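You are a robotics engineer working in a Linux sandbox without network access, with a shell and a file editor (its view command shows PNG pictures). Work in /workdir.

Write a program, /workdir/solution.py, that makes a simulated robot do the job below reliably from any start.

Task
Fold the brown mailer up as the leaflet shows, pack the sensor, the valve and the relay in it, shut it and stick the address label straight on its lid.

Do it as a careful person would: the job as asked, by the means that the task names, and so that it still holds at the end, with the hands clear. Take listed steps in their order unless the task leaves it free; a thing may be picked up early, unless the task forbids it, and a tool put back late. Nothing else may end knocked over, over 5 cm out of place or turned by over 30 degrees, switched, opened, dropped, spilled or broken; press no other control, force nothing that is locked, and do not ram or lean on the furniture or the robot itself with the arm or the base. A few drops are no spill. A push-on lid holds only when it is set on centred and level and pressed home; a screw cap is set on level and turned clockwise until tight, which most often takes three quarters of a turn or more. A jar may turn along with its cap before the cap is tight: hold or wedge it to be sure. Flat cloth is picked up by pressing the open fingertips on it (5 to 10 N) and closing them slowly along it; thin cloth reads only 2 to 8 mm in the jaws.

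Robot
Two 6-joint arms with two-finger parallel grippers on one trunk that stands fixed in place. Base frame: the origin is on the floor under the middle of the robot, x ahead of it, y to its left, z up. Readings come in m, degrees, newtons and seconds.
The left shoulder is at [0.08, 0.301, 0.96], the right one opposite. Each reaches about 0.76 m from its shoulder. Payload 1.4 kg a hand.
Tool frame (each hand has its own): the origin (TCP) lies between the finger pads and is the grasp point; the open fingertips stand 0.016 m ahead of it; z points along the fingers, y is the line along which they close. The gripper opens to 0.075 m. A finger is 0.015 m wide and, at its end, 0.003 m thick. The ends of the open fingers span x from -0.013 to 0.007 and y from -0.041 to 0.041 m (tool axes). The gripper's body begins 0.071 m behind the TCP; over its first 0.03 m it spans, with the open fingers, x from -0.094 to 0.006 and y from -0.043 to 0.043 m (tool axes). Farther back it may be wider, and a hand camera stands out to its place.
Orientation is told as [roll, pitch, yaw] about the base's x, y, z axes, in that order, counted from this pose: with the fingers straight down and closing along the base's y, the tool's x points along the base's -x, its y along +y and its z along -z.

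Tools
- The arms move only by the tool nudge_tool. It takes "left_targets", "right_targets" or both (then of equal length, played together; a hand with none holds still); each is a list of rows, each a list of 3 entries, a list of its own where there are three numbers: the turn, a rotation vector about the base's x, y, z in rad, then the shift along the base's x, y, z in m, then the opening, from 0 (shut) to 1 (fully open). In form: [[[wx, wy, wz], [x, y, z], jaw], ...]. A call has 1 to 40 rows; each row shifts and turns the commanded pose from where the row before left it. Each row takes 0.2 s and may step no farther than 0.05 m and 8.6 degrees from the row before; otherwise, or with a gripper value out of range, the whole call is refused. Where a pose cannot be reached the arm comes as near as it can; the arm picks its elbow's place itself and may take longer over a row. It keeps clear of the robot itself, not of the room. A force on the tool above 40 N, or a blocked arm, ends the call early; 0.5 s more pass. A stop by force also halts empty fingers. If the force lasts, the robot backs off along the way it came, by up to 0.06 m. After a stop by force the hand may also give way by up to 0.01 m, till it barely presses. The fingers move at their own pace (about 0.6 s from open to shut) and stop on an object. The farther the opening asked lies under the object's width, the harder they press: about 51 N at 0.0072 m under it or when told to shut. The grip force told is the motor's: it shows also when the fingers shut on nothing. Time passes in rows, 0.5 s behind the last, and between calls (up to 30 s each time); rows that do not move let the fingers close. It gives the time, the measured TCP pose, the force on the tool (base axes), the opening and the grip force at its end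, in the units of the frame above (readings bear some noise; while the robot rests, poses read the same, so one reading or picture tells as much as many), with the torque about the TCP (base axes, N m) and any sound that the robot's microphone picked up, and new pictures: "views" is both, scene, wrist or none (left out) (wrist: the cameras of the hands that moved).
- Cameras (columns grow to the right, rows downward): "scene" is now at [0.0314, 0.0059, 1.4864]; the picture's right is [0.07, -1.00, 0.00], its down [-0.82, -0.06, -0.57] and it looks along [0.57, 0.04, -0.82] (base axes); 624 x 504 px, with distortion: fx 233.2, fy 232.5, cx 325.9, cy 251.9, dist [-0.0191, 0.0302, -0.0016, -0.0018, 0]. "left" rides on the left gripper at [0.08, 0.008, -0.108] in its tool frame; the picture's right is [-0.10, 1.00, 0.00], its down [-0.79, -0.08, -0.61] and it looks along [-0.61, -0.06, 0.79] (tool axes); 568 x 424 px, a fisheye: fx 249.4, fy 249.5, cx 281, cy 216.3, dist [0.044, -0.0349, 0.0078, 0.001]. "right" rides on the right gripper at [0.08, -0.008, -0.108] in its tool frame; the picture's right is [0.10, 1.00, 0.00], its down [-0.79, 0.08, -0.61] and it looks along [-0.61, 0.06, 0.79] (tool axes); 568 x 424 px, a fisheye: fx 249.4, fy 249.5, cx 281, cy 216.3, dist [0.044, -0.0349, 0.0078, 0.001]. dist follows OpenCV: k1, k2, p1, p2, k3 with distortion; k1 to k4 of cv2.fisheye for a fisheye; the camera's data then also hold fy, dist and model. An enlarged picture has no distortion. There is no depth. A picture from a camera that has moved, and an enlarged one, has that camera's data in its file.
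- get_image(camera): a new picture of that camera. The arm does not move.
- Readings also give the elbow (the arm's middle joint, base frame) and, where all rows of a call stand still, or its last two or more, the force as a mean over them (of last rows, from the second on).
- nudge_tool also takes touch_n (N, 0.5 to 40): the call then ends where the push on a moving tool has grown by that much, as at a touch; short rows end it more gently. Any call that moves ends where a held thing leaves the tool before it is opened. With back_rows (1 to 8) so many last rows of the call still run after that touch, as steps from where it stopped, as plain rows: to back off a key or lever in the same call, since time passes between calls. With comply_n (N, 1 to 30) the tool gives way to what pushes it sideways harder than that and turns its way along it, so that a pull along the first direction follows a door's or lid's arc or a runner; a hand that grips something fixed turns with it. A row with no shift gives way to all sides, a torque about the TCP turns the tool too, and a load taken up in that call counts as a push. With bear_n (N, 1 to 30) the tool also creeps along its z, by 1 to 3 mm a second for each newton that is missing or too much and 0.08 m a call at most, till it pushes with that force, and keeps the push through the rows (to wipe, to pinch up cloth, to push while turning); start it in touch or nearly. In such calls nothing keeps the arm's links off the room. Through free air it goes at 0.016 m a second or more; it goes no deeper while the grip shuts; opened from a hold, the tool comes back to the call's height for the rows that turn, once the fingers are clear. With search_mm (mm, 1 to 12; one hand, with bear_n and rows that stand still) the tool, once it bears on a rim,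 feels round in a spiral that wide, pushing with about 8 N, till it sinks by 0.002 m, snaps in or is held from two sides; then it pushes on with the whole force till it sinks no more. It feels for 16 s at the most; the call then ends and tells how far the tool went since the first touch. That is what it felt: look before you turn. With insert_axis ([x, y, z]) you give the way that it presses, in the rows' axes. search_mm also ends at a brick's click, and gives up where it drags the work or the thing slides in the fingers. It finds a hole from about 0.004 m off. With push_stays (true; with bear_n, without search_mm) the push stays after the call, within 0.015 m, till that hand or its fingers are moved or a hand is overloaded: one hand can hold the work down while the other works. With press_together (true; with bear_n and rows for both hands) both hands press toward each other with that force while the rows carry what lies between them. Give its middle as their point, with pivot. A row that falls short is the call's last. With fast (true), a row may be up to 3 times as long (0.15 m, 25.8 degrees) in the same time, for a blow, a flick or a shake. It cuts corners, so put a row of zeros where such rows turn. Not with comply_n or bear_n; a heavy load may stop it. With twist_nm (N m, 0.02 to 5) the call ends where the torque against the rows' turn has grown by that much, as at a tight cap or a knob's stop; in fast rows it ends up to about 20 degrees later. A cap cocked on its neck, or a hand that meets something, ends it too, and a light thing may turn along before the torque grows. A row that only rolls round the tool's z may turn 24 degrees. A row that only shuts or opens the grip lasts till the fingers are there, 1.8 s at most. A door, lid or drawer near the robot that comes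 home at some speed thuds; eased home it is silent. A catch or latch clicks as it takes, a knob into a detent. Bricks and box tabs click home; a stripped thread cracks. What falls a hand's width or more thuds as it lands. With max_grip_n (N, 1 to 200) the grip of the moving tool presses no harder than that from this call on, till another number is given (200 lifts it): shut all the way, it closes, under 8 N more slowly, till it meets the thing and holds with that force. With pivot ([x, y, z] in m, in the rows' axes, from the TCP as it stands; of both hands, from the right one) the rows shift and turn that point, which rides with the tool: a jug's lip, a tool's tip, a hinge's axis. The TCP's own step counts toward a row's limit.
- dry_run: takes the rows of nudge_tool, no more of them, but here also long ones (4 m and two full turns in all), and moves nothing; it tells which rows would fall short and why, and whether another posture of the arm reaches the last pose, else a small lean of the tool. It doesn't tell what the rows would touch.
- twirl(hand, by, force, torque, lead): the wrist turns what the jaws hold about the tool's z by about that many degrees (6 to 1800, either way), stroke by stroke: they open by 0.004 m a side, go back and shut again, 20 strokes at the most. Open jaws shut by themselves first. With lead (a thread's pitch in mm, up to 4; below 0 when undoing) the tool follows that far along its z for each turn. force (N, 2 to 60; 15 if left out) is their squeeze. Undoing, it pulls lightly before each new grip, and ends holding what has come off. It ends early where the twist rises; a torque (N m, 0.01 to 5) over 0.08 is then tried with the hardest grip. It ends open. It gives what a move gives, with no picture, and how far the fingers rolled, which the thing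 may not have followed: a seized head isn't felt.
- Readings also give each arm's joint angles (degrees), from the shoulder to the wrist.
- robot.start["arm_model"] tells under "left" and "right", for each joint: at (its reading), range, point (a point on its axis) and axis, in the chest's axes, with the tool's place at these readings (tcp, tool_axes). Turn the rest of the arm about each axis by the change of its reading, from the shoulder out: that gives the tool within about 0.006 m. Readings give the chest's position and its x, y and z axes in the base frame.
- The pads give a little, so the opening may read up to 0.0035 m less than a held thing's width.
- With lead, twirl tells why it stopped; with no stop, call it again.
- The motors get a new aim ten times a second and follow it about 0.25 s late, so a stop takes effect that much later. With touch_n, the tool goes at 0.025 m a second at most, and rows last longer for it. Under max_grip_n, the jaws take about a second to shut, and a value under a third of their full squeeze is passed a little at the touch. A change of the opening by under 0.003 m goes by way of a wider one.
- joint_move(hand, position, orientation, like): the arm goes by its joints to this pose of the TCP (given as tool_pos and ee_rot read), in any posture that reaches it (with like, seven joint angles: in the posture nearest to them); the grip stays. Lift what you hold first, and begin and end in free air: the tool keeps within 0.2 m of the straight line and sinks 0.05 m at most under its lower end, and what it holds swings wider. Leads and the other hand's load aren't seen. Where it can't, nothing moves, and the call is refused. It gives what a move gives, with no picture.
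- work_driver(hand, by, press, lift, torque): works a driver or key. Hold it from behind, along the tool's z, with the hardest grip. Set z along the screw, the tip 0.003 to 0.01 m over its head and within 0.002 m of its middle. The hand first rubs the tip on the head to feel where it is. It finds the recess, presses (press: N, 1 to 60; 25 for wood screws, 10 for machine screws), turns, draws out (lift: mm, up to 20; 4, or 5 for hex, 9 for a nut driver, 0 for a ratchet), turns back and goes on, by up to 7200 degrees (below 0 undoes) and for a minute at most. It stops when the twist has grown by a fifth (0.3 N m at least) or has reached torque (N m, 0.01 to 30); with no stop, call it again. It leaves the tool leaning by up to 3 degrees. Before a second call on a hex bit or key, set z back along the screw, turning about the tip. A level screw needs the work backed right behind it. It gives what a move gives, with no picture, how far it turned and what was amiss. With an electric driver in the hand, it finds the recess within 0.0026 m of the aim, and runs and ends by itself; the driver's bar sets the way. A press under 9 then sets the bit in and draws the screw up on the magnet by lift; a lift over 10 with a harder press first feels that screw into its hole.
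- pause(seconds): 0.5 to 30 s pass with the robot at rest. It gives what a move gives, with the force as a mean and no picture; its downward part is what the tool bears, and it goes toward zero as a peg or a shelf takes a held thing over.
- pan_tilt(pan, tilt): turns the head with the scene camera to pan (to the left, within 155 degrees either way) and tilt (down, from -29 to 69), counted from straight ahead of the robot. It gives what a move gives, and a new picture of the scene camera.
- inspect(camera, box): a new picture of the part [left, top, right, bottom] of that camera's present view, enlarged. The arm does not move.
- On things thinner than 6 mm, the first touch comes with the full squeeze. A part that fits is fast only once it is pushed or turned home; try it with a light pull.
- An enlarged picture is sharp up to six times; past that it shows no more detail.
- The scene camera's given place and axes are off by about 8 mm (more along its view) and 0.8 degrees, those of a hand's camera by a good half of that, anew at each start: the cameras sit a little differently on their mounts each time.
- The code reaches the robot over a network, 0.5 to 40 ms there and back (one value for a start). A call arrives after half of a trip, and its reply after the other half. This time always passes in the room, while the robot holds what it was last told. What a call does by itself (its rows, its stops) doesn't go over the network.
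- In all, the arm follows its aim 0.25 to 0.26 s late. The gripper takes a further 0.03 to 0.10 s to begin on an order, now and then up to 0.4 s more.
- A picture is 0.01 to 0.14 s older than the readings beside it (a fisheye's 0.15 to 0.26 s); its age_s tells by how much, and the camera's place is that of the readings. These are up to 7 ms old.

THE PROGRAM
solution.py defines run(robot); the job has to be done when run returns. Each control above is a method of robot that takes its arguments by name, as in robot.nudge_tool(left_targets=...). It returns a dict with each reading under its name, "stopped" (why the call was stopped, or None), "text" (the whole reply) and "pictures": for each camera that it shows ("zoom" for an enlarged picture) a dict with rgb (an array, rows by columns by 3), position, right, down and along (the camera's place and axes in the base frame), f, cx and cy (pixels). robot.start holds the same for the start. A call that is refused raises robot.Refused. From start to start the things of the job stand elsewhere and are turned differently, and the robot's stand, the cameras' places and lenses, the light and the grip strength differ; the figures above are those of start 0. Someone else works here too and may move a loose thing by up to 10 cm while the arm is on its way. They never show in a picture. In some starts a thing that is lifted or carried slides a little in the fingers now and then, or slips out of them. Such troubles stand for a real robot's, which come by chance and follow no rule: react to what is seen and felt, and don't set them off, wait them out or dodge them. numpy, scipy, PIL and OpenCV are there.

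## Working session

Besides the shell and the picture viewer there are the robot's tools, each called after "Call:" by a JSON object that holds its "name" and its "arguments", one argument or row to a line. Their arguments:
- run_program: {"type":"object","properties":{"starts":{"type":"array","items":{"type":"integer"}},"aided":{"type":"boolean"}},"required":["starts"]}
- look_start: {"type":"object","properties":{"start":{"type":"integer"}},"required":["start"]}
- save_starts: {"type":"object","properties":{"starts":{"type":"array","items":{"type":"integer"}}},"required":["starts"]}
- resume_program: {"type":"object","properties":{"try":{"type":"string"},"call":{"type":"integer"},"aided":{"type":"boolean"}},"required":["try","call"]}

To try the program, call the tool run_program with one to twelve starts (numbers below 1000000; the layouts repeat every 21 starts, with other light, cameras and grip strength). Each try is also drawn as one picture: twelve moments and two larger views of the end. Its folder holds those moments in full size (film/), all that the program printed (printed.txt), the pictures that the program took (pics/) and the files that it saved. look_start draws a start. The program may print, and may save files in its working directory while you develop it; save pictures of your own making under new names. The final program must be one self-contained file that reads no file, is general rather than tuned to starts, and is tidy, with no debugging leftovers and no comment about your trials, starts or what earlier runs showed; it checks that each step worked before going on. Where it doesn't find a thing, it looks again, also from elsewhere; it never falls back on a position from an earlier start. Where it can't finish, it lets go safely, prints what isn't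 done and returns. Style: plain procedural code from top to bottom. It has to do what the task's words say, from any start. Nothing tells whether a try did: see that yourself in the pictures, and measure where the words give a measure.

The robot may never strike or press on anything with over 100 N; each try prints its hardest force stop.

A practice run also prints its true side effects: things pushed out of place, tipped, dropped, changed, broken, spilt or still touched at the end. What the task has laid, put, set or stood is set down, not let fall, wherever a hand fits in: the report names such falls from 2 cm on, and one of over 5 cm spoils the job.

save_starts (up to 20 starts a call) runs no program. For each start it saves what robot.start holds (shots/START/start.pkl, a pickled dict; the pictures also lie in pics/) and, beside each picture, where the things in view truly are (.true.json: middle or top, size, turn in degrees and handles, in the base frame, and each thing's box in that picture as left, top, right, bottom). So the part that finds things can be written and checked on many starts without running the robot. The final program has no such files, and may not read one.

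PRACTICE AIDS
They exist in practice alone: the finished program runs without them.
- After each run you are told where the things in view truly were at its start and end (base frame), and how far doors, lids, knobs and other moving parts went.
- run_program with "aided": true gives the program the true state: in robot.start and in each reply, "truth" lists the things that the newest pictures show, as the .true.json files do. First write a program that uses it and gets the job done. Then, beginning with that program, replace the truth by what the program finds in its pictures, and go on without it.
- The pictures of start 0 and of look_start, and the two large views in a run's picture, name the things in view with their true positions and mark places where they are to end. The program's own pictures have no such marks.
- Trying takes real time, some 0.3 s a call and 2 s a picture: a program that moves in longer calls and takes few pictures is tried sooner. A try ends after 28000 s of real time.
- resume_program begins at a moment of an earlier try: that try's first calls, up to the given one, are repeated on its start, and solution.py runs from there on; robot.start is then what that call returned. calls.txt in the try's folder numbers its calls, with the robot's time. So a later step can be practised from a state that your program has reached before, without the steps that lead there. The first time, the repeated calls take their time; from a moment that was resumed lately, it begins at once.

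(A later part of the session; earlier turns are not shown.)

```bash
cd /workdir; cat src/f_fold.py src/j_job.py dev/dbg.py
```

```text
# ---------------------------------------------------------------- creasing the flat blank

OTHER = {'left': 'right', 'right': 'left'}
LETTER = {'left': 'L', 'right': 'R'}


def park():
    travel(**{h: [parked(h)] for h in SIDE})


def check(moved=8, **unsure):
    """Parks the hands and looks at the mailer; the keywords tell by how much its folds may differ from what was meant."""
    park()
    return look(moved=moved, unsure={name.replace('_', ' '): spread for name, spread in unsure.items()})


def lift(height=70, **jaws):
    """Takes the load off the named hands, sets their jaws, and raises them."""
    ways = {h: shifted(S[h]['way'], force=np.zeros(3)) for h in jaws}
    move(**{h: [w] + [{**w, 'jaw': jaws[h]}] * (3 if abs(jaws[h] - S[h]['jaw']) > 3 else 0) + [shifted(w, height * Z)]
            for h, w in ways.items()})


def stretch(h, x, y):
    """How far the fingers have to slant ahead, as a tangent, for the hand to reach down to a place on the mailer."""
    return np.clip((np.linalg.norm(at(S['box'], [x, y, 0])[:2] - [60, 300 * SIDE[h]]) - 490) / 170, 0, 0.6)


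def crease(h, hinge, out, closing, length, force, slant):
    """A flap that hand h folds: a point of its hinge, the way to its free edge, the force that it takes there,
    and how the fingers slant along the hinge."""
    return dict(h=h, hinge=np.array([*hinge, CARD / 2]), out=out, closing=closing, length=length, force=force, slant=slant)


def on_flap(c, angle, inset=0, push=0, turning=0, drop=0, lean=4.5, jaw=OPEN):
    """The way that puts the outer finger's pad under a flap at an angle, pushing toward its hinge and round it."""
    out = c['out']
    along, normal = out * cos(angle) + Z * sin(angle), Z * cos(angle) - out * sin(angle)
    place = c['hinge'] + (c['length'] - inset) * along - CARD / 2 * normal - drop * Z
    slant = c['slant'] * (1 + 0.75 * np.clip((angle - 10) / 50, 0, 1))
    sign = out @ c['closing']
    return aim(place, -out * sin(lean) - Z * cos(lean) + slant, sign * (out * cos(lean) - Z * sin(lean)),
               [min(5, 30 * np.linalg.norm(slant)), sign * jaw / 2, 16], turning * normal - push * along, jaw=jaw)


def pin(h, x, y, lean, ahead=0, force=16):
    """The way of shut fingers that hold the card down."""
    return aim([x, y, CARD + 1], [SIDE[h] * sin(lean), ahead, -cos(lean)], -X, force=-force * Z, jaw=0)


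def idle(w, up=0, **more):
    """The same way without its force, and higher."""
    return shifted(w, up * Z, np.zeros(3), **more)


def pinned(h, hold, ways, step=8):
    """Moves hand h, while the other one holds the card down and leans against its push."""
    leaning = [{**hold, 'force': hold['force'] + w['force'] * [-0.7, -0.7, 0]} for w in ways]
    return move(step=step, **{h: ways, OTHER[h]: leaning})


def set_down(h, w, hold, jaw=0, height=80):
    """Brings hand h close over its way w, and the other one to its hold, which it comes to with that opening."""
    g = OTHER[h]
    travel(**{h: [idle(w, height, jaw=w['jaw']), idle(w, 25)], g: [idle(hold, height, jaw=jaw), idle(hold, 30)]})
    before = S['box']
    look(h)
    w, hold = ({**v, 'pose': S['box'] @ inv(before) @ v['pose']} for v in (w, hold))
    move(step=6, **{h: [idle(w, 8)], g: [idle(hold)] + [idle(hold, jaw=0)] * (3 if jaw else 0) + [hold]})
    settle(h, close=1.2)
    return hold


def catch_edge(c, hold, top, push):
    """Lifts a flat flap by the friction of one pad on its edge, far enough for it to stay off the table."""
    h, force = c['h'], c['force']
    for attempt in range(4):
        start = on_flap(c, 0, -6)
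        pinned(h, hold, [start, shifted(start, force=-5 * Z), on_flap(c, 0, -6, 1, -3), on_flap(c, 0, 0, 3, -3),
                         on_flap(c, 0, 0, push, -5)], 4)
        debug('in', miss(h))
        rise = np.degrees(np.array([0, 4.5, 14, 28]) / c['length'])
        for angle, share in zip(rise, (-0.55, 0.17, 0.45, 0.72)):
            pinned(h, hold, [on_flap(c, angle, 0, push, share * force)], 5)
        pinned(h, hold, [on_flap(c, (rise[-1] + top) / 2, 0, push, force), on_flap(c, top, 0, push, force)], 7)
        caught = -miss(h) @ c['out'] < 22
        debug('catch', caught, miss(h))
        pinned(h, hold, [on_flap(c, top), on_flap(c, 0.7 * top, -6), on_flap(c, 0.3 * top, -10)], 12)
        if caught:
            return
    raise Failed('the edge of a flap slips off the finger')


def swept(c, angle, effort=1, jaw=24):
    """The way of the finger that takes a flap round: under its edge at first, then on its outer face."""
    t = np.clip((angle - 45) / 40, 0, 1)
    drop = min(12, c['length'] * sin(min(angle, 90)) - 1.5) * (1 - t)
    return on_flap(c, angle, 13 * t, effort * (3.5 - 2.8 * t), effort * c['force'] * (1 + 0.15 * t), drop, 18,
                   OPEN + t * (jaw - OPEN))


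def sweep(c, rest, top):
    """The ways that take a flap from where it rests to an angle."""
    under = swept(c, rest, 0)
    ways = [shifted(under, 10 * c['out'], jaw=under['jaw']), shifted(under, force=-2.5 * c['out'])]
    ways += [swept(c, a) for a in np.linspace(rest + 12, min(top, 168), int((top - rest) / 13))]
    return ways + [on_flap(c, 178, 13, 0, 10, 0, 18, 24)] * (top == 180)


def let_go(c, top, bottom):
    return [swept(c, a, 0) for a in range(top, bottom - 1, -15)]


def crease_back_ear(h):
    s = SIDE[h]
    ear = crease(h, (-90 * s, 85), -s * X, -X, 54, 2.6, 0.7 * stretch(h, -50 * s, 85) * Y)
    hold = set_down(h, on_flap(ear, 0, -6), pin(OTHER[h], 38 * s, 85, 17, max(0.45, stretch(OTHER[h], 35 * s, 90)), 14))
    catch_edge(ear, hold, 45, 7)
    peek('caught', c=(0, 60, 20))
    pinned(h, hold, sweep(ear, 12, 180), 9)
    pinned(h, hold, let_go(ear, 160, 70), 14)
    lift(**{h: S[h]['jaw'], OTHER[h]: 0})
    S['folds']['back ear' + LETTER[h]] = 90


def wall_frame(wall, angle):
    """The mailer's axes, turned along with the front or the back wall."""
    t = 1 if wall == 'back' else -1
    return S['box'] @ turn(t * X, angle, np.array([0, 59 * t, CARD / 2]))


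def start_front_crease():
    """Pins the front wall and tilts the rest of the blank up by an ear: the wall then stays off the table."""
    grasp, hold = aim([-90, 85, 25], stretch('left', -75, 95) * Y - Z, -X), pin('right', 35, -73, 12)
    travel(left=[idle(grasp, 70, jaw=40)], right=[idle(hold, 90, jaw=0), idle(hold, 20)])
    move(step=10, left=[grasp], right=[idle(hold), hold])
    move(rest=2, left=[{**grasp, 'jaw': 0}])
    debug('pinch', gap('left'), miss('left'))

    def tilted(angle, force):
        T = wall_frame('front', -angle) @ inv(S['box'])
        return {**grasp, 'pose': T @ grasp['pose'], 'force': T[:3, 2] * force}

    move(step=12, left=[tilted(a, min(3.2, a / 4)) for a in (12, 24, 38)])
    debug('tilted', miss('left'))
    move(step=15, left=[tilted(24, 0), tilted(12, 0), tilted(6, 0), tilted(0, -1)],
         right=[shifted(hold, force=-8 * Z), idle(hold), idle(hold, 10), idle(hold, 25)])
    lift(left=40, right=0)
    S['folds']['front'] = 12


def crease_front():
    wall = crease('left', (-38, -59), -Y, Y, 65, 4.5, 0.4 * X)
    rest = S['folds']['front']
    hold = set_down('left', sweep(wall, rest, 90)[0], pin('right', 15, -18, 50))
    pinned('left', hold, sweep(wall, rest, 90) + let_go(wall, 80, 35))
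    far = pin('right', 22, 30, 50)
    move(step=10, right=[idle(hold), idle(hold, 15), idle(far, 15), idle(far), far])
    pinned('left', far, sweep(wall, 40, 180))
    debug('178', miss('left'))
    pinned('left', far, let_go(wall, 165, 60), 12)
    lift(left=S['left']['jaw'], right=0)
    S['folds'].update({'front': 86, 'front earL': -39, 'front earR': -39})


def crease_front_ear(h):
    """Pushes a front ear round till it lies on the wall, which the other hand holds."""
    s = SIDE[h]

    def behind(angle, force):
        along, normal = -s * X * cos(angle) + Y * sin(angle), s * X * sin(angle) + Y * cos(angle)
        return aim([-90 * s, -60, 38] + 40 * along - 7 * normal, [0.3 * s, 0.02, -1] + 0.3 * normal, -X, force=force * normal, jaw=0)

    rest = int(S['folds']['front ear' + LETTER[h]])
    hold = aim([55 * s, -61, 40], [-0.45 * s, 0, -1], -s * Y, force=-12 * Z, jaw=0)
    hold = set_down(h, behind(rest - 30, 0), hold, jaw=40)
    pinned(h, hold, [behind(rest - 30, 0), behind(rest, 1)] + [behind(a, 3) for a in range(rest + 20, 165, 15)] + [behind(175, 6)], 9)
    debug('ear', miss(h)); peek('ear flat')
    pinned(h, hold, [behind(a, 0) for a in range(160, 59, -20)], 14)
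    lift(**{h: 0, OTHER[h]: 30})
    S['folds']['front ear' + LETTER[h]] = 90


# ---------------------------------------------------------------- rolling the side walls

def rolling(h, angle, effort=1):
    """The way of the finger that takes a side flap up (to 90) and its inner wall over and down (to 270).

    The other finger comes down behind the outer wall.
    """
    out = -SIDE[h] * X

    def toward(a):
        return out * cos(a) + Z * sin(a)

    rise, over = min(angle, 90), max(angle - 90, 0)
    place = (93 * out + CARD / 2 * Z + 65.5 * toward(rise) + 6.5 * toward(rise + over / 2) + 44 * toward(angle)
             - np.interp(angle, [18, 35, 55], [14, 8, 2.5]) * toward(angle + 90) + 22 * Y)
    lean = np.interp(angle, [55, 90, 150, 180, 225, 245], [50, 32, 30, 22, 6, -6])
    jaw = np.interp(angle, [85, 135, 180, 200, 225, 250, 270], [0, 60, 58, 50, 40, 24, 12])
    force = (np.interp(angle, [85, 105, 200, 240], [2, 4.5, 4.5, 2]) * toward(angle + 90)
             - np.interp(angle, [30, 90, 130, 170], [0.5, 2, 1, 0]) * toward(angle))
    force = force if angle < 190 else force * Z
    return aim(place, -out * sin(lean) - Z * cos(lean) + np.interp(angle, [20, 70], [0.4, 0.9]) * Y,
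               SIDE[h] * (out * cos(lean) - Z * sin(lean)),
               [0, -SIDE[h] * (jaw / 2 + np.interp(angle, [150, 210], [2.5, 0])), 16], effort * force, jaw=jaw)


def crease_side(h):
    """Gets a pad under a side flap while the other hand lifts the mailer by its front wall, and creases the flap.

    Returns the way of that other hand, which still holds the wall.
    """
    s, g = SIDE[h], OTHER[h]

    def under(angle, force):
        along, normal = -s * X * cos(angle) + Z * sin(angle), s * X * sin(angle) + Z * cos(angle)
        lean, jaw = np.interp(angle, [40, 90], [50, 30]), np.interp(angle, [45, 85], [OPEN, 45])
        return aim([-93 * s, -15, 0] + 131 * along, [s * sin(lean), np.interp(angle, [15, 60], [0.15, 0.5]), -cos(lean)], -X,
                   [0, s * jaw / 2, -8], force * (normal - 0.25 * along), jaw=jaw)

    beside = shifted(under(14, 0), -34 * s * X, jaw=OPEN)
    hold = set_down(h, beside, aim([42 * s, -61, 38], [-0.7 * s, 0, -1], -s * Y, force=-2 * Z, jaw=0), jaw=36)
    move(step=14, **{h: [beside, under(14, 0)], g: [idle(hold, 56)] * 2})
    hold = shifted(hold, force=-14 * Z)
    move(step=10, **{h: [under(14, 0.5), under(14, 1.2), under(14, 1.4)], g: [idle(hold, 25), idle(hold), hold]})
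    debug('down')
    pinned(h, hold, [under(a, 2) for a in range(22, 93, 10)], 12)
    debug('up', miss(h)); peek('up')
    pinned(h, hold, [under(a, 0) for a in (80, 60, 45, 30)] + [shifted(under(30, 0), [-75 * s, 0, 20])], 20)
    S['folds']['outer' + LETTER[h]] = 42
    return hold


def on_back_ear(h, angle, lean, force=(0, 0, 0)):
    """The way that pinches a back ear while its wall stands at an angle."""
    place = at(inv(S['box']) @ wall_frame('back', angle), [-90 * SIDE[h], 95, 27])
    return aim(place, [0, sin(lean), -cos(lean)], -X, force=force, jaw=0)


def raise_back(h):
    """Stands the back wall up by its ear, in several goes, and returns the way that holds it so."""
    g = OTHER[h]
    hold = pin(g, 35 * SIDE[h], -12, 18, 0.5)
    rest = S['folds'].get('back', 0)
    travel(**{h: [idle(on_back_ear(h, rest, 12), 80, jaw=36)], g: [idle(hold, 150, jaw=0), idle(hold, 40)]})
    move(step=12, **{g: [idle(hold), shifted(hold, force=-9 * Z)]})
    for _ in range(8):
        lean = next(a for a in range(-2, 40, 2) if margin(h, idle(on_back_ear(h, rest, a), 15)['pose']) > 3)
        grasp = on_back_ear(h, rest, lean)
        move(step=14, **{h: [idle(grasp, 12, jaw=36), idle(grasp)]})
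        settle(h, close=2, tries=2)
        move(rest=2, **{h: [grasp]})
        spin = min(56 - lean, 87 - rest)
        ways = [on_back_ear(h, rest + a, lean + a, -6 * Z) for a in np.linspace(0, spin, 6)]
        move(step=11, **{h: ways})
        rep(h, 'raised')
        S['folds']['back'] = rest + spin
        look(moved=4, unsure={'back': 5})
        lean += spin
        if lean + 87 - S['folds']['back'] < 58:
            break
        move(step=15, **{h: [idle(w) for w in ways[-2:1:-1]] + [idle(ways[2], jaw=36)] * 2})
        rest = 0.56 * S['folds']['back'] - 11
    lift(140, **{g: 0})
    travel(**{g: [parked(g)]})
    for _ in range(4):
        lean += 87 - S['folds']['back']
        S['folds']['back'] = 87
        held = on_back_ear(h, 87, lean, -10 * Z)
        move(step=8, **{h: [held]})
        look(moved=4, unsure={'back': 4})
        if abs(S['folds']['back'] - 87) < 2:
            return held
    raise Failed('the back wall does not stand up')


def roll_side(h, hold):
    """Stands a creased side flap up, turns its inner wall over and down, and squeezes it till the tabs click."""
    beside = shifted(rolling(h, 28, 0), -25 * SIDE[h] * X, jaw=0)
    travel(**{h: [shifted(beside, [-20 * SIDE[h], 0, 90], jaw=0), beside]})
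    pinned(h, hold, [rolling(h, 28, 0)] + [rolling(h, a, np.clip((a - 40) / 45, 0.1, 1)) for a in range(36, 91, 9)], 12)
    debug('up', miss(h)); peek('up')
    pinned(h, hold, [rolling(h, a) for a in range(105, 181, 15)], 10)
    debug('level', miss(h)); peek('level')
    pinned(h, hold, [rolling(h, a) for a in range(195, 241, 15)], 8)
    debug('down', miss(h), gap(h)); peek('down')
    pinned(h, hold, [rolling(h, a) for a in (250, 260, 270)], 6)
    clicked = seat_tabs(h)
    lift(90, **{h: 36})
    lift(90, **{OTHER[h]: 36})
    S['folds'].update({name + LETTER[h]: 90 for name in ('outer', 'top', 'inner')})
    return clicked


def seat_tabs(h):
    """Squeezes a rolled wall, then slides down it till the palm presses its tabs home; tells whether they clicked."""
    def astride(z, inward, force=0, jaw=0):
        w = aim([-89.5 * SIDE[h], 25, z], [-SIDE[h] * sin(inward), 1, -cos(inward)],
                [-cos(inward), 0, SIDE[h] * sin(inward)], force=-force * Z, jaw=jaw)
        return {**w, 'point': np.array([7, 0, -55.0])}

    said = ''
    for inward in (4, 10, 10):
        if said:
            move(step=10, **{h: [astride(22, inward, jaw=28)] * 2})
        said += move(step=6, rest=4, **{h: [astride(26, inward)]})
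        rep(h, 'squeezed'); debug('')
        if gap(h) < 11:
            said += move(step=6, rest=1, options=dict(max_grip_n=8), **{h: [astride(26, -2)]})
            said += move(step=6, rest=2, **{h: [astride(14, -2, 8), astride(14, -2, 20)]})
            rep(h, 'pressed'); debug('')
        move(step=10, options=dict(max_grip_n=200), **{h: [astride(20, -2, jaw=gap(h) + 4)]})
        if 'click' in said:
            return True
    return False


def press_side(h):
    """Presses a rolled wall down from above; tells whether its tabs clicked."""
    top = aim([-87.5 * SIDE[h], -5, 69], 0.35 * Y - Z, SIDE[h] * Y, jaw=0)
    above = shifted(top, [-30 * SIDE[h], -30, 70], jaw=0)
    travel(**{h: [above, shifted(top, 12 * Z)]})
    settle(h, close=1)
    said = move(step=6, rest=2, **{h: [shifted(top, force=-3 * Z), shifted(top, force=-20 * Z)]})
    move(step=15, **{h: [idle(top), idle(top, 15), above]})
    return 'click' in said
# ---------------------------------------------------------------- the job

def survey():
    travel(**{h: [aside(h)] for h in SIDE})
    calibrate(*find_mailer())
    S['view'] = picture('scene')
    look(moved=3, half=330)
    find_table()
    S['parts'] = {}
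    find_parts(*PARTS)
    map_room(S['parts'].values())


def first_ear():
    crease_back_ear('left')
    check(back_earL=25)


def front_wall():
    start_front_crease()
    check(front=4)
    crease_front()
    check(front=8, front_earL=15, front_earR=15)


def ears():
    crease_back_ear('right')
    crease_front_ear('left')
    crease_front_ear('right')
    check(front=4, front_earL=20, front_earR=20, back_earR=25)
    S['first'] = 'right' if S['box'][1, 3] > 35 else 'left'


def first_flap():
    h = S['first']
    crease_side(h)
    lift(**{h: OPEN, OTHER[h]: 36})
    check(**{'outer' + LETTER[h]: 6})


def first_side():
    h = S['first']
    clicked = roll_side(h, raise_back(OTHER[h]))
    check(10, back=5)
    if not clicked:
        debug('click', press_side(h))
        check(back=3)


def second_side():
    h = OTHER[S['first']]
    clicked = roll_side(h, crease_side(h))
    check(10, back=3, lid=3)
    if not clicked:
        debug('click', press_side(h))
        check(back=3, lid=3)


def packing():
    S['place'] = shutting_pose(S['box'])
    drag_box(S['place'])
    for name in SLOTS:
        pack(name)
    drag_box(S['place'])


def wings():
    turn_wings()
    look(moved=10, unsure={'lid': 4, 'wingL': 6, 'wingR': 6})
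    for h in SIDE:
        flatten_wing(h)
        look(moved=10, unsure={'lid': 4, 'wingL': 6, 'wingR': 6})


def lid():
    hold = hold_rim()
    turn_tuck(hold)
    look(moved=5, unsure={'lid': 5, 'tuck': 6})
    shut_lid(hold)
    check(lid=4)


def label():
    lay_label(take_label(find_label()))
    press_label()
    peek('end', c=(0, 0, 68), half=130)


STEPS = (survey, place_blank, first_ear, front_wall, ears, first_flap, first_side, second_side, packing, wings, lid, label)


def overlay(pic,T,folds,up=1):
    im=cv2.resize(pic['rgb'],None,fx=up,fy=up,interpolation=cv2.INTER_CUBIC); im=np.clip(im*(225/np.percentile(im,95)),0,255).astype('u1').copy(); poses=panel_poses(folds)
    for name,(rim,_) in RIMS.items():
        p=project(pic,at(T@poses[name],rim.mean(0))); cv2.polylines(im,[(np.clip((p+.5)*up-.5,-3000,3000)*8).astype('i4')],True,(255,0,255),1,cv2.LINE_AA,3)
    for p in match(pic,T,folds,3)[2]: cv2.circle(im,tuple(((p+.5)*up).astype(int)),1,(0,255,0),-1)
    return im
def sheet(I,cols=3,w=None,out='/workdir/scratch/m.png'):
    w=w or I[0].shape[1]; h=int(w*I[0].shape[0]/I[0].shape[1]); I=[cv2.resize(i,(w,h),interpolation=cv2.INTER_AREA) for i in I]; I+=[I[0]*0]*(-len(I)%cols)
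    cv2.imwrite(out,np.vstack([np.hstack(I[i:i+cols]) for i in range(0,len(I),cols)])[...,::-1])
import pickle,zlib,base64,traceback,time
np.set_printoptions(precision=1,suppress=True,linewidth=200)
D=dict(n=0,k=0,truth={})
_call=call
def call(name,**kw):
    r=_call(name,**kw); D['n']+=1
    if not D.get('sur') and not D.get('replay'):
        with open('log.pkl','ab') as f: pickle.dump((name,{**r,'pictures':{k:{**p,'rgb':cv2.imencode('.png',p['rgb'])[1]} for k,p in (r.get('pictures') or {}).items()}}),f)
    if r.get('truth'): D['truth']={t['name'].replace('brown mailer ',''):t for t in r['truth']}; D['tn']=D['n']
    ex=[l for l in r.get('text','').split('\n') if l and name=='nudge_tool' and not l.startswith(('left_','right_','time','chest','head','left joint','right joint'))]
    if ex: print('  !',D['n'],ex)
    return r
_ov=overlay
def debug(*a,overlay=None):
    print('[%d]'%D['n'],*a,end='')
    if overlay and 'rgb' in overlay[0]:
        cv2.imwrite('o%03d.jpg'%D['n'],_ov(*overlay)[...,::-1])
        pickle.dump(({k:v for k,v in overlay[0].items() if k not in('brown','pale','warm','valid','red')},*overlay[1:]),open('o%03d.pkl'%D['n'],'wb'))
    print(' '+truths() if D.get('tn')==D['n'] else '')
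def truths():
    T=D['truth']; o=' '.join('%s=%.0f'%(k.replace('left ','L').replace('right ','R').replace(' wall','').replace(' ',''),v['now']) for k,v in T.items() if abs(v.get('now',0))>0.7)
    if 'brown mailer' in T: t=T['brown mailer']; o+=' box%s y%.0f t%d'%(at(inv(S['box']),np.array(t['centre'])*1000).round(0),wrap(t['yaw']-heading(S['box'])),t['tilt'])
    return '| '+o
def rep(h,tag=''):
    print('[%d]'%D['n'],tag,h[0],'at',where(h),'miss',miss(h),'rot',S['box'][:3,:3].T@rotvec(tool_pose(h)@inv(S[h]['way']['pose'])),'F',S['box'][:3,:3].T@S['reply'][h+'_contact_force'],'gap %.1f grip %.0f'%(gap(h),S['reply'][h+'_gripper_force']))
def peek(tag='',cam='scene',c=(0,0,30),half=170):
    if D.get('sur'): call('inspect')
    elif cam=='scene': p=enlarged(at(S['box'],c),half)
    else: p=picture(cam)
    debug(tag)
    if not D.get('sur') and not D.get('replay'): cv2.imwrite('o%03d.jpg'%D['n'],np.clip(p['rgb'][...,::-1]*(225/np.percentile(p['rgb'],95)),0,255).astype("u1"))
def checkpoint(name):
    st={k:v for k,v in S.items() if k not in('robot','reply','view')}; st['view']={k:(v if k!='rgb' else np.zeros(v.shape,'u1')) for k,v in S['view'].items() if k not in('brown','pale','warm','valid','red')}
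    st['reply']={k:v for k,v in S['reply'].items() if k not in('pictures','truth')}
    open('ck_%s.txt'%name,'w').write(base64.b64encode(zlib.compress(pickle.dumps(st))).decode()); print('CHECKPOINT',name,'call',D['n'],'t',S['reply']['time'])
    open('ck_%s.n'%name,'w').write(str(D['n']))
def restore(robot):
    t,n=STATE[min(STATE,key=lambda t:abs(t-robot.start['time']))]; S.update(pickle.loads(zlib.decompress(base64.b64decode(t)))); S['robot']=robot; D['n']=n
_print=print
def print(*a,**k):
    if D.get('sur') or D.get('replay') or not D.get('file'): return _print(*a,**k)
    with open('dbg.txt','a') as f: _print(*a,**k,file=f)
def parts_truth():
    T=D['truth']; b=T.get('brown mailer')
    if not b: return ''
    B=flat_pose(b['centre'][0]*1000,b['centre'][1]*1000,b['yaw'])
    return [(k[0],at(inv(B),np.array(T[k]['centre'])*1000).round().tolist(),round(wrap(T[k]['yaw']-b['yaw'])),round(T[k]['tilt'])) for k in PARTS if k in T and np.linalg.norm(np.subtract(T[k]['centre'],b['centre']))<0.15]
```

```bash
cd /workdir; cat src/g_parts.py
```

```text
# ---------------------------------------------------------------- the table

def cell(p):
    """The row and column of places in a picture from above."""
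    return tuple(np.moveaxis(np.clip((np.asarray(p)[..., :2] - (100, -700)) / 3, 0, (266, 466)).round().astype(int), -1, 0))


def blank_outline(pose):
    return at(pose, np.vstack([points[0][::3] for points, _ in RIMS.values()]))


def spots(places, radius):
    """A picture from above of all that is near some places."""
    free = np.ones((267, 467), np.uint8)
    free[cell(places)] = 0
    return 3 * cv2.distanceTransform(free, cv2.DIST_L2, 5) < radius


def find_table():
    """The table's front and left edge: the first straight borders outward from the blank."""
    log = np.log(from_above(S['view'], scene_camera(S['view']), S['view']['rgb'][..., 0].astype(np.float32)) + 6)
    log = np.ma.array(log, mask=spots(blank_outline(S['box']), 65))
    row, column = cell(at(S['box'], [0, 50, 0]))

    def border(strip):
        step = strip[2:] - strip[:-2]
        step = abs(np.ma.median(step, 1).filled(0)) * (step.count(1) > 70)
        return 3 * np.argmax(np.r_[step, 1] > 0.1)

    S['front'] = 100 + 3 * (row + 30) - border(log[row + 30::-1, max(column - 130, 0):column + 150])
    first = cell([S['front'] + 30, 0])[0]
    S['edge'] = -700 + 3 * column + border(log[first:first + 150, column:].T)


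def on_table(place, inside):
    return S['front'] + inside < place[0] < S['front'] + 680 and S['edge'] - 1000 + inside < place[1] < S['edge'] - inside


def map_room(parts):
    """How far each place is from the things on the table that are neither the blank nor a part."""
    log = np.log(from_above(S['view'], scene_camera(S['view']), S['view']['rgb'].astype(np.float32).mean(2)) + 6)
    busy = abs(cv2.GaussianBlur(log, (0, 0), 1) - cv2.GaussianBlur(log, (0, 0), 2.5)) > 0.05
    x, y = np.mgrid[100:900:3, -700:700:3]
    busy &= (x > S['front'] + 20) & (y < S['edge'] - 20) & (y > S['edge'] - 970)
    floor = np.mgrid[-230:231:6, -124:300:6].reshape(2, -1).T
    floor = np.c_[floor, 0 * floor[:, 0]][FLAT[floor[:, 1] + 150, floor[:, 0] + 250] > 0]
    busy &= ~spots(at(S['box'], floor), 20) & ~spots([p[:3, 3] for p in parts], 70)
    S['room'] = np.minimum(3 * cv2.distanceTransform((~busy).astype(np.uint8), cv2.DIST_L2, 5), 200).round()


# ---------------------------------------------------------------- finding the parts
# A part's own axes: the origin is on the table under the place to grip, x runs along it.

# The height of each part, its width, and its patches from above: colour, middle, length and width.
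PARTS = {'valve': (18, 27, [('dark', 28, 28, 26), ('pale', -14, 56, 27)] + [('dark', x, 8, 8) for x in (-30, -14, 2)]),
         'relay': (21, 28, [('orange', -2.5, 30, 28), ('dark', 15, 5, 28)]),
         'sensor': (17, 42, [('blue', 0, 50, 42), ('pale', 0, 37, 22)])}


def colours(pic):
    """How blue, orange, dark and pale each pixel is, from 0 to 1, beside the table round it."""
    log = np.log(cv2.GaussianBlur(pic['rgb'].astype(np.float32), (0, 0), 0.6) + 6)
    grey = (abs(pic['warm']) < 0.1) & (pic['valid'] > 0)
    grey &= log[..., 1] > np.percentile(log[..., 1][grey], 70) - 0.35
    small = cv2.resize(np.dstack([log[..., 1] * grey, grey]).astype(np.float32), None, fx=0.125, fy=0.125, interpolation=cv2.INTER_AREA)
    total, share = np.moveaxis(cv2.resize(cv2.GaussianBlur(small, (0, 0), 4), grey.shape[::-1]), -1, 0)
    light = log[..., 1] - (total + 0.01 * np.median(log[..., 1][grey])) / (share + 0.01)
    redder = log[..., 0] - log[..., 1]
    redder = (redder - np.median(redder[grey])) * pic['valid']
    plain = np.interp(abs(pic['warm']), [0.25, 0.4], [1, 0]) * pic['valid']
    maps = dict(blue=np.interp(pic['warm'], [-0.6, -0.35], [1, 0]) * pic['valid'],
                orange=np.interp(redder, [0.24, 0.31], [0, 1]),
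                dark=np.interp(light, [-0.8, -0.5], [1, 0]) * plain, pale=np.interp(light, [-0.2, 0.05], [0, 1]) * plain)
    return {k: m.astype(np.float32) for k, m in maps.items()}


def part_picture(name, yaw, foot):
    """The colours of a part as they show on the plane of its top, where its foot appears shifted; 1.5 mm a pixel."""
    patches = PARTS[name][2]
    picture = np.zeros((81, 81), np.uint8)
    for drop, shown in ((foot, [i for i, p in enumerate(patches) if p[3] > 25]), (0, range(len(patches)))):
        for i in shown:
            _, x, length, width = patches[i]
            top = at(turn(Z, yaw), [(x + a * length / 2, b * width / 2, 0) for a in (1, -1) for b in (1, -1)])[:, :2]
            hull = cv2.convexHull(((np.vstack([top, top + drop])[:, ::-1] / 1.5 + 40) * 8).astype(np.int32))
            cv2.fillConvexPoly(picture, hull, 0 if np.any(drop) and patches[i][0] == 'pale' else i + 1, shift=3)
    return {k: np.isin(picture, [i + 1 for i, p in enumerate(patches) if p[0] == k]).astype(np.float32) for k, *_ in patches}


def without_fingers(h):
    """A picture of a hand's camera, in which the open fingers do not count."""
    pic = picture(h)
    finger = np.vstack([FINGER_EDGE, [(7, 52, -24), (7, 67, -46), (7, 67, -62), (7, 40, -62), (-96, 40, -62), (-72, 67, -46)]])
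    for points in (finger, finger * [1, -1, 1], [(x, y, z) for x in (-96, 7) for y in (-50, 0, 50) for z in (-62, -110)]):
        hull = cv2.convexHull(project(pic, at(inv(S[h]['mount']), points)).astype(np.int32))
        cv2.fillConvexPoly(pic['valid'], hull, 0)
    pic['valid'] = cv2.erode(pic['valid'], np.ones((9, 9), np.uint8))
    return pic


def see_part(name, pic, camera, least, near=None):
    """The pose of a part in a picture, where it fits at least so well; or None."""
    height, _, patches = PARTS[name]
    maps = colours(pic)
    _, _, boxes, middles = cv2.connectedComponentsWithStats((from_above(pic, camera, maps[patches[0][0]], height) > 0.5).astype(np.uint8))
    places = [np.array([100 + 3 * i, -700 + 3 * j]) for (*_, area), (j, i) in zip(boxes, middles) if 20 < area < 500]
    if near is not None:
        places = [p for p in places + [near[:2, 3]] if np.linalg.norm(p - near[:2, 3]) < 130]
    found = [(least, None)]
    for place in [np.r_[p, TABLE + height] for p in places if on_table(p, 20)]:
        x, y = np.mgrid[-105:106:1.5, -105:106:1.5]
        px = project(pic, at(inv(camera), place + np.stack([x, y, 0 * x], -1)))
        seen = {k: sample(m, px) for k, m in maps.items()}
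        foot = (camera[:2, 3] - place[:2]) * height / (camera[2, 3] - TABLE)

        def fit(yaw):
            score = 0
            for k, shape in part_picture(name, yaw, foot).items():
                weight, rim = (0.4, 0) if k == 'pale' else (1, 4)
                shape = shape - 0.6 * (cv2.dilate(shape, np.ones((2 * rim + 1, 2 * rim + 1))) - shape)
                worth = np.sqrt(shape.clip(0).sum())
                score = score + np.dstack([cv2.matchTemplate(seen[k], shape, cv2.TM_CCORR) / worth, np.full((61, 61), worth)]) * weight
            _, best, _, (j, i) = cv2.minMaxLoc(score[..., 0] / score[..., 1])
            return best, place[0] + 1.5 * (i - 30), place[1] + 1.5 * (j - 30), yaw

        rough = max(fit(yaw) for yaw in range(0, 360, 15))[3]
        best, x, y, yaw = max(fit(rough + d) for d in range(-9, 10, 3))
        debug('part', name, round(best, 2), round(x), round(y), yaw)
        found.append((best, flat_pose(x, y, yaw)))
    return max(found, key=lambda f: f[0])[1]


def find_parts(*names):
    """Finds parts with the scene camera: on the left first, then all over the table with the arms aside."""
    missing = list(names)
    for least in (0.55, 0.42):
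        for x, y, half in ((480, 270, 340), (480, 330, 300), (450, 0, 250), (480, -300, 320), (680, 150, 300)):
            pic = enlarged([x, y, TABLE], half)
            for name in list(missing):
                part = see_part(name, pic, scene_camera(pic), least)
                if part is not None:
                    S['parts'][name] = part
                    missing.remove(name)
            if not missing:
                return
            travel(**{h: [aside(h)] for h in SIDE})
    raise Failed('the %s is not to be seen' % missing[0])


# ---------------------------------------------------------------- carrying the parts

HAND = np.array([(x, y, z) for x in (-96, -45, 7) for y in (-48, 48) for z in (-62, -84)] + [(0, -42, 16), (0, 42, 16)]
                + [(x, 0, -120) for x in (50, 80, 105)] + [(x, y, z) for x in (-80, -10) for y in (-35, 35) for z in (-140, -200, -260)])
SLOTS = {'valve': (-49, 19), 'relay': (49, -19), 'sensor': (0, 0)}  # where each lies in the box, and how the hand leans there


def gripping(pose, slant, up=0, **more):
    """The way of fingers that have a part between them; they slant along its x axis."""
    return aim([0, 0, 11.5 + up], [sin(slant), 0, -cos(slant)], Y, [0, 0, 8], frame=pose, **more)


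def unhindered(h, ways):
    """Whether a hand passes these ways clear of the standing box, the feeder, the leaflet and what stands beside the table."""
    path = [ways[0]] + [w for a, b in zip(ways, ways[1:]) for w in between(h, a, {**b, 'free': True}, 45)]
    points = np.vstack([at(w['pose'], HAND) for w in path])
    x, y, z = at(inv(S['box']), points).T
    near_box = (abs(x) < 105) & (abs(y) < 72) & (z < 85) | (abs(x) < 150) & (y > 50) & (y < 110) & (z < 260)
    crowded = (S['room'][cell(points)] < 6) & (z < np.where(points[:, 0] > S['front'] + 480, 300, 90))
    beside = (points[:, 1] > S['edge'] + 20) & (points[:, 0] > S['front'] + 160) & (z < 260)
    return all(roomy(h, w['pose']) for w in ways) and not np.any(crowded | beside | near_box & (S['folds'].get('back', 0) > 45))


def route_to(goal, slant):
    """The ways that take a held part over its place; into the box they lead over the left wall."""
    if goal[2, 3] < TABLE + 1:
        return [gripping(goal, slant, 60)]
    level = S['box'] @ flat_pose(0, 0, 90, 0)
    return [gripping(S['box'] @ flat_pose(-215, -10, 90, 0), slant, 90), gripping(level @ shift(0, -at(inv(S['box']), goal[:3, 3])[0], 0), slant, 90)]


def plan_grip(name, goal):
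    """The hand, the part's pose as the jaws will turn it, and the slant, with which it can go to a goal; or None."""
    boxed = goal[2, 3] > TABLE + 1
    options = [(abs(skew) + abs(slant - (35 if boxed else 15)) / 2 + 25 * (spin % 180 > 0) + 60 * (h == 'right'), h, spin + skew, slant)
               for h in (['left'] if boxed else SIDE) for spin in range(0, 360, 90 if name == 'relay' and not boxed else 180)
               for skew in (0, 12, -12, 24, -24) for slant in (range(30, 46, 5) if boxed else range(0, 61, 10))]
    for _, h, spin, slant in sorted(options):
        part = S['parts'][name] @ turn(Z, spin)
        ways = [gripping(part, slant), gripping(part, slant, 60)] + route_to(goal, slant)[:1]
        if unhindered(h, ways + [gripping(goal, slant)] * (not boxed)):
            return h, part, slant


def pull_closer(name):
    """Drags a part that is too far to grip toward the left shoulder, with shut fingers on its top."""
    place = S['parts'][name][:3, 3]
    radial = unit((place - [60, 300, 0]) * [1, 1, 0])
    frame = flat_pose(*place[:2], np.degrees(np.arctan2(radial[1], radial[0])), TABLE + PARTS[name][0])

    def pressing(x, up, force):
        return aim([x, 0, up], [sin(60), 0, -cos(60)], Y, [6, 0, 16], force * np.array([-0.5, 0, -1]), frame, jaw=0)

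    if margin('left', pressing(0, 25, 0)['pose']) < 0 or not unhindered('left', [pressing(-60, 80, 0), pressing(-30, 0, 0)]):
        raise Failed('the %s is out of reach' % name)
    travel(left=[pressing(-60, 80, 0), pressing(0, 20, 0)])
    move(step=10, left=[pressing(0, 0, 0), pressing(0, 0, 4), pressing(-90, 0, 4), pressing(-90, 0, 0), pressing(-100, 60, 0)])


def come_over(name, goal):
    """Brings a hand over a part and follows the part if it has moved; returns the grip, or None where there is none."""
    for _ in range(3):
        plan = plan_grip(name, goal)
        if plan is None:
            return None
        h, part, slant = plan
        debug('carry', name, h, slant, round(heading(part)))
        travel(**{h: [gripping(part, slant, 60, jaw=OPEN)]})
        seen = see_part(name, without_fingers(h), hand_camera(h), 0.35, part)
        debug('seen', None if seen is None else ((inv(S['parts'][name]) @ seen)[:2, 3], round(wrap(heading(seen) - heading(S['parts'][name]), 180))))
        if seen is not None and np.linalg.norm((seen - part)[:2, 3]) < 15 and abs(wrap(heading(seen) - heading(S['parts'][name]), 180)) < 15:
            return h, shift(*(seen - part)[:2, 3], 0) @ part, slant
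        park()
        find_parts(name)
    plan = plan_grip(name, goal)
    if plan is not None:
        travel(**{plan[0]: [gripping(*plan[1:], 60, jaw=OPEN)]})
    return plan


def lower(h, goal, slant):
    """Lowers a held part onto its place, and tries a little to each side where it lands on something."""
    for aside in (0, 7, -7):
        place = goal @ shift(0, aside, 0)
        move(step=12, **{h: [gripping(place, slant, 30)]})
        settle(h, close=3, tries=2)
        move(step=6, **{h: [gripping(place, slant), gripping(place, slant, force=-Z)]})
        rep(h, 'down')
        if miss(h)[2] < 8:
            break
    move(rest=2, **{h: [gripping(place, slant, jaw=gap(h) + 8)]})
    move(step=12, **{h: [gripping(place, slant, 25)]})


def carry(name, goal):
    """Picks a part up and sets it down at a goal; tells whether it got there."""
    plan = come_over(name, goal)
    if plan is None:
        return False
    h, part, slant = plan
    width = PARTS[name][1]
    move(step=12, **{h: [gripping(part, slant, 30, jaw=width + 30), gripping(part, slant)]})
    move(rest=3, **{h: [gripping(part, slant, jaw=0)]})
    rep(h, 'grip')
    move(step=15, **{h: [gripping(part, slant, 60)]})
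    route = route_to(goal, slant)
    for passed, w in enumerate(route + [None]):
        if gap(h) < 10:
            travel(**{h: [S[h]['way']] + route[:passed][::-1]})
            return False
        if w:
            travel(**{h: [w]})
    lower(h, goal, slant)
    move(step=15, **{h: route[-1:]})
    travel(**{h: route[::-1]})
    return True


def free_place(name, taken):
    """A pose near the left arm, away from the places that are taken."""
    others = [p[:3, 3] for other, p in S['parts'].items() if other != name]
    x, y = np.mgrid[100:900:3, -700:700:3]
    free = ~taken & (S['room'] > 70) & (x > S['front'] + 60) & (y < S['edge'] - 55) & (np.hypot(x - 60, y - 300) < 620)
    for p in others:
        free &= np.hypot((x - p[0]) / 105, (y - p[1]) / 85) > 1
    if not free.any():
        raise Failed('there is no room for the %s' % name)
    best = np.argmin(np.where(free, np.hypot(x - 520, y - 330), 1e9))
    return flat_pose(x.flat[best], y.flat[best], 0)


def put_aside(name, taken):
    """Sets a part down near the left arm, or drags it closer where there is no grip for that."""
    goal = free_place(name, taken)
    if plan_grip(name, goal) is None:
        pull_closer(name)
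    else:
        carry(name, goal)


def clear_away(taken):
    """Takes the parts off the places that the blank and the hands need."""
    for _ in range(10):
        name = next((name for name, part in S['parts'].items() if taken[cell(part[:3, 3])]), None)
        if name is None:
            return
        put_aside(name, cv2.dilate(taken.astype(np.uint8), np.ones((7, 7))) > 0)
        park()
        find_parts(*PARTS)
    raise Failed('the parts cannot be cleared away')


def in_box(part):
    x, y, _ = at(inv(S['box']), part[:3, 3])
    return abs(x) < 85 and abs(y) < 58


def pack(name):
    """Lays a part in its place in the box."""
    x, lean = SLOTS[name]
    for _ in range(6):
        find_parts(name)
        if in_box(S['parts'][name]):
            return
        goal = S['box'] @ flat_pose(x, 2, 90, CARD + abs(lean) / 5) @ turn(X, lean, 11.5 * Z)
        if plan_grip(name, goal) is None:
            put_aside(name, spots(area(S['box'], 170, -130, 400), 60))
            done = False
        else:
            done = carry(name, goal)
        check(5, lid=4)
        pic = enlarged(at(S['box'], [0, 0, 20]), 200)
        part = see_part(name, pic, scene_camera(pic), 0.3, goal)
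        debug('packed', name, done, None if part is None else (at(inv(S['box']), part[:3, 3])[:2], round(heading(inv(S['box']) @ part))), parts_truth())
        if done and part is not None and in_box(part):
            S['parts'][name] = part
            return
    raise Failed('the %s cannot be packed' % name)


# ---------------------------------------------------------------- bringing the blank into place

MIDDLE = shift(0, 35, 0)  # the point round which it is turned


def area(pose, half, near, far):
    """Points all over an oblong before the mailer's pose."""
    return at(pose, [(x, y, 0) for x in np.linspace(-half, half, half // 6) for y in np.linspace(near, far, (far - near) // 12)])


def crowding(points, wanted):
    return np.sum((wanted - S['room'][cell(points)]).clip(0) ** 2) / wanted ** 2


def work_pose():
    """Where the blank can be folded with room for the hands, and with the fewest parts in the way."""
    def cost(pose):
        x, y = pose[:2, 3]
        hands = np.vstack([area(pose, 320, -55, 85), area(pose, 190, -85, 200)])
        return 30 * crowding(hands, 10) + 10 * crowding(blank_outline(pose), 10) + abs(y) + 3 * max(y + 400 - S['edge'], 0) - x

    return min((flat_pose(max(x, S['front'] + 78), y, -90) for x in (383, 389, 395) for y in range(-100, 141, 10)), key=cost)


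def swept_by(route):
    """The points that the blank's outline passes on a route of (x, y, yaw) of its middle."""
    stations = np.vstack([np.linspace(a, b, 10) for a, b in zip(route, route[1:])])
    outline = blank_outline(inv(MIDDLE))[::2, :2] @ [1, 1j]
    points = outline * np.exp(1j * np.radians(stations[:, 2:])) + (stations[:, :2] @ [1, 1j])[:, None]
    return np.stack([points.real, points.imag], -1).reshape(-1, 2)


def station(pose):
    return np.array([*(pose @ MIDDLE)[:2, 3], heading(pose)])


def plan_route(goal):
    """The route to a pose that keeps the blank off the feeder and the leaflet, straight or by way of a place to turn."""
    a, b = station(S['box']), station(goal)
    short = wrap(b[2] - a[2])
    routes = []
    for spin in [short] + [short - 360 * np.sign(short)] * bool(abs(short) > 100):
        end = np.r_[b[:2], a[2] + spin]
        routes += [np.array([a, end])] + [np.array([a] + [(x, y, a[2] + t * spin) for t in turns] + [end])
                                         for x in range(int(b[0]) - 30, int(b[0]) + 60, 30) for y in range(-120, 151, 30)
                                         for turns in ([0], [0.5], [1], [0, 1])]
    return min(routes, key=lambda r: crowding(swept_by(r), 18) / (len(r) - 1) + len(r) + abs(np.diff(r, axis=0)).sum() / 100)


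def slide(goal):
    """Drags the blank toward (x, y, yaw) with the shut fingers of both hands, turning it by 50 degrees at the most."""
    start = station(S['box'])
    spin = wrap(goal[2] - start[2])
    path = np.r_[goal[:2] - start[:2], spin] / (abs(spin) // 50 + 1)

    def pressing(h, t, down, drag=0):
        s = SIDE[h]
        places = [at(flat_pose(*(start + u * path)[:2], (u - 0.5) * path[2]), [0, 100 * s, CARD + 1]) for u in (t, t + 0.01)]
        radial = (places[0] - [60, 300 * s, 0]) * [1, 1, 0]
        fingers = unit(radial) * np.clip((np.linalg.norm(radial) - 420) / 250, 0, 0.8) - Z
        return aim(places[0], fingers, at(turn(Z, (t - 0.5) * path[2]), Y), frame=np.eye(4), jaw=0,
                   force=down * (drag * unit(places[1] - places[0]) - Z))

    travel(**{h: [shifted(pressing(h, 0, 0), 90 * Z, jaw=0), shifted(pressing(h, 0, 0), 20 * Z)] for h in SIDE})
    move(step=8, **{h: [pressing(h, 0, 0), pressing(h, 0, 7)] for h in SIDE})
    move(step=15, rest=1, **{h: [pressing(h, t, 7, 0.55) for t in np.linspace(0, 1, 6)] for h in SIDE})
    lift(left=0, right=0)
    S['box'] = flat_pose(*(start + path)) @ inv(MIDDLE)
    park()
    look(moved=25, half=330)


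def place_blank():
    """Clears the parts away and slides the blank to where it is to be folded."""
    goal = work_pose()
    route = plan_route(goal)
    debug('route', route)
    later = shutting_pose(goal)
    hands = np.vstack([area(goal, 285, -45, 20), area(goal, 170, -130, 125), area(later, 165, -130, 400), blank_outline(goal)])
    clear_away(spots(swept_by(route), 55) | spots(hands, 50))
    for i, stop in enumerate(route[1:], 2):
        for _ in range(7):
            off = stop - station(S['box'])
            if max(np.linalg.norm(off[:2]) / 12, abs(wrap(off[2])) / 3.5) < (1 if i == len(route) else 2):
                break
            slide(stop)
        else:
            raise Failed('the blank does not slide into place')


def shutting_pose(pose):
    """Where the box is packed and shut."""
    x = max(418, S['front'] + 72)
    y = min(range(-100, 141, 10), key=lambda y: 30 * crowding(area(flat_pose(x, y, -90), 125, -85, 85), 10) + abs(y - np.clip(pose[1, 3], -40, 10)))
    return flat_pose(x, y, -90)


def drag_box(goal):
    """Takes the box to a pose by its front wall."""
    for _ in range(3):
        if np.linalg.norm((goal - S['box'])[:2, 3]) < 10 and abs(wrap(heading(goal) - heading(S['box']))) < 2.5:
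            return
        h = 'left' if S['box'][1, 3] > 60 else 'right'
        hold = on_front_wall(h, 0)
        travel(**{h: [idle(hold, 90, jaw=36), idle(hold, 45)]})
        move(step=12, **{h: [hold] + [{**hold, 'jaw': 0}] * 4})
        pull = 0.6 * unit((goal - S['box'])[:3, 3])
        S['box'] = goal
        move(step=10, rest=1, **{h: [{**on_front_wall(h, 0), 'force': pull}]})
        lift(90, **{h: 36})
        park()
        look(moved=8, unsure={'lid': 4})


def on_front_wall(h, down):
    return aim([-30 * SIDE[h], -61, 42], [0.45 * SIDE[h], 0, -1], SIDE[h] * Y, force=-down * Z)
```

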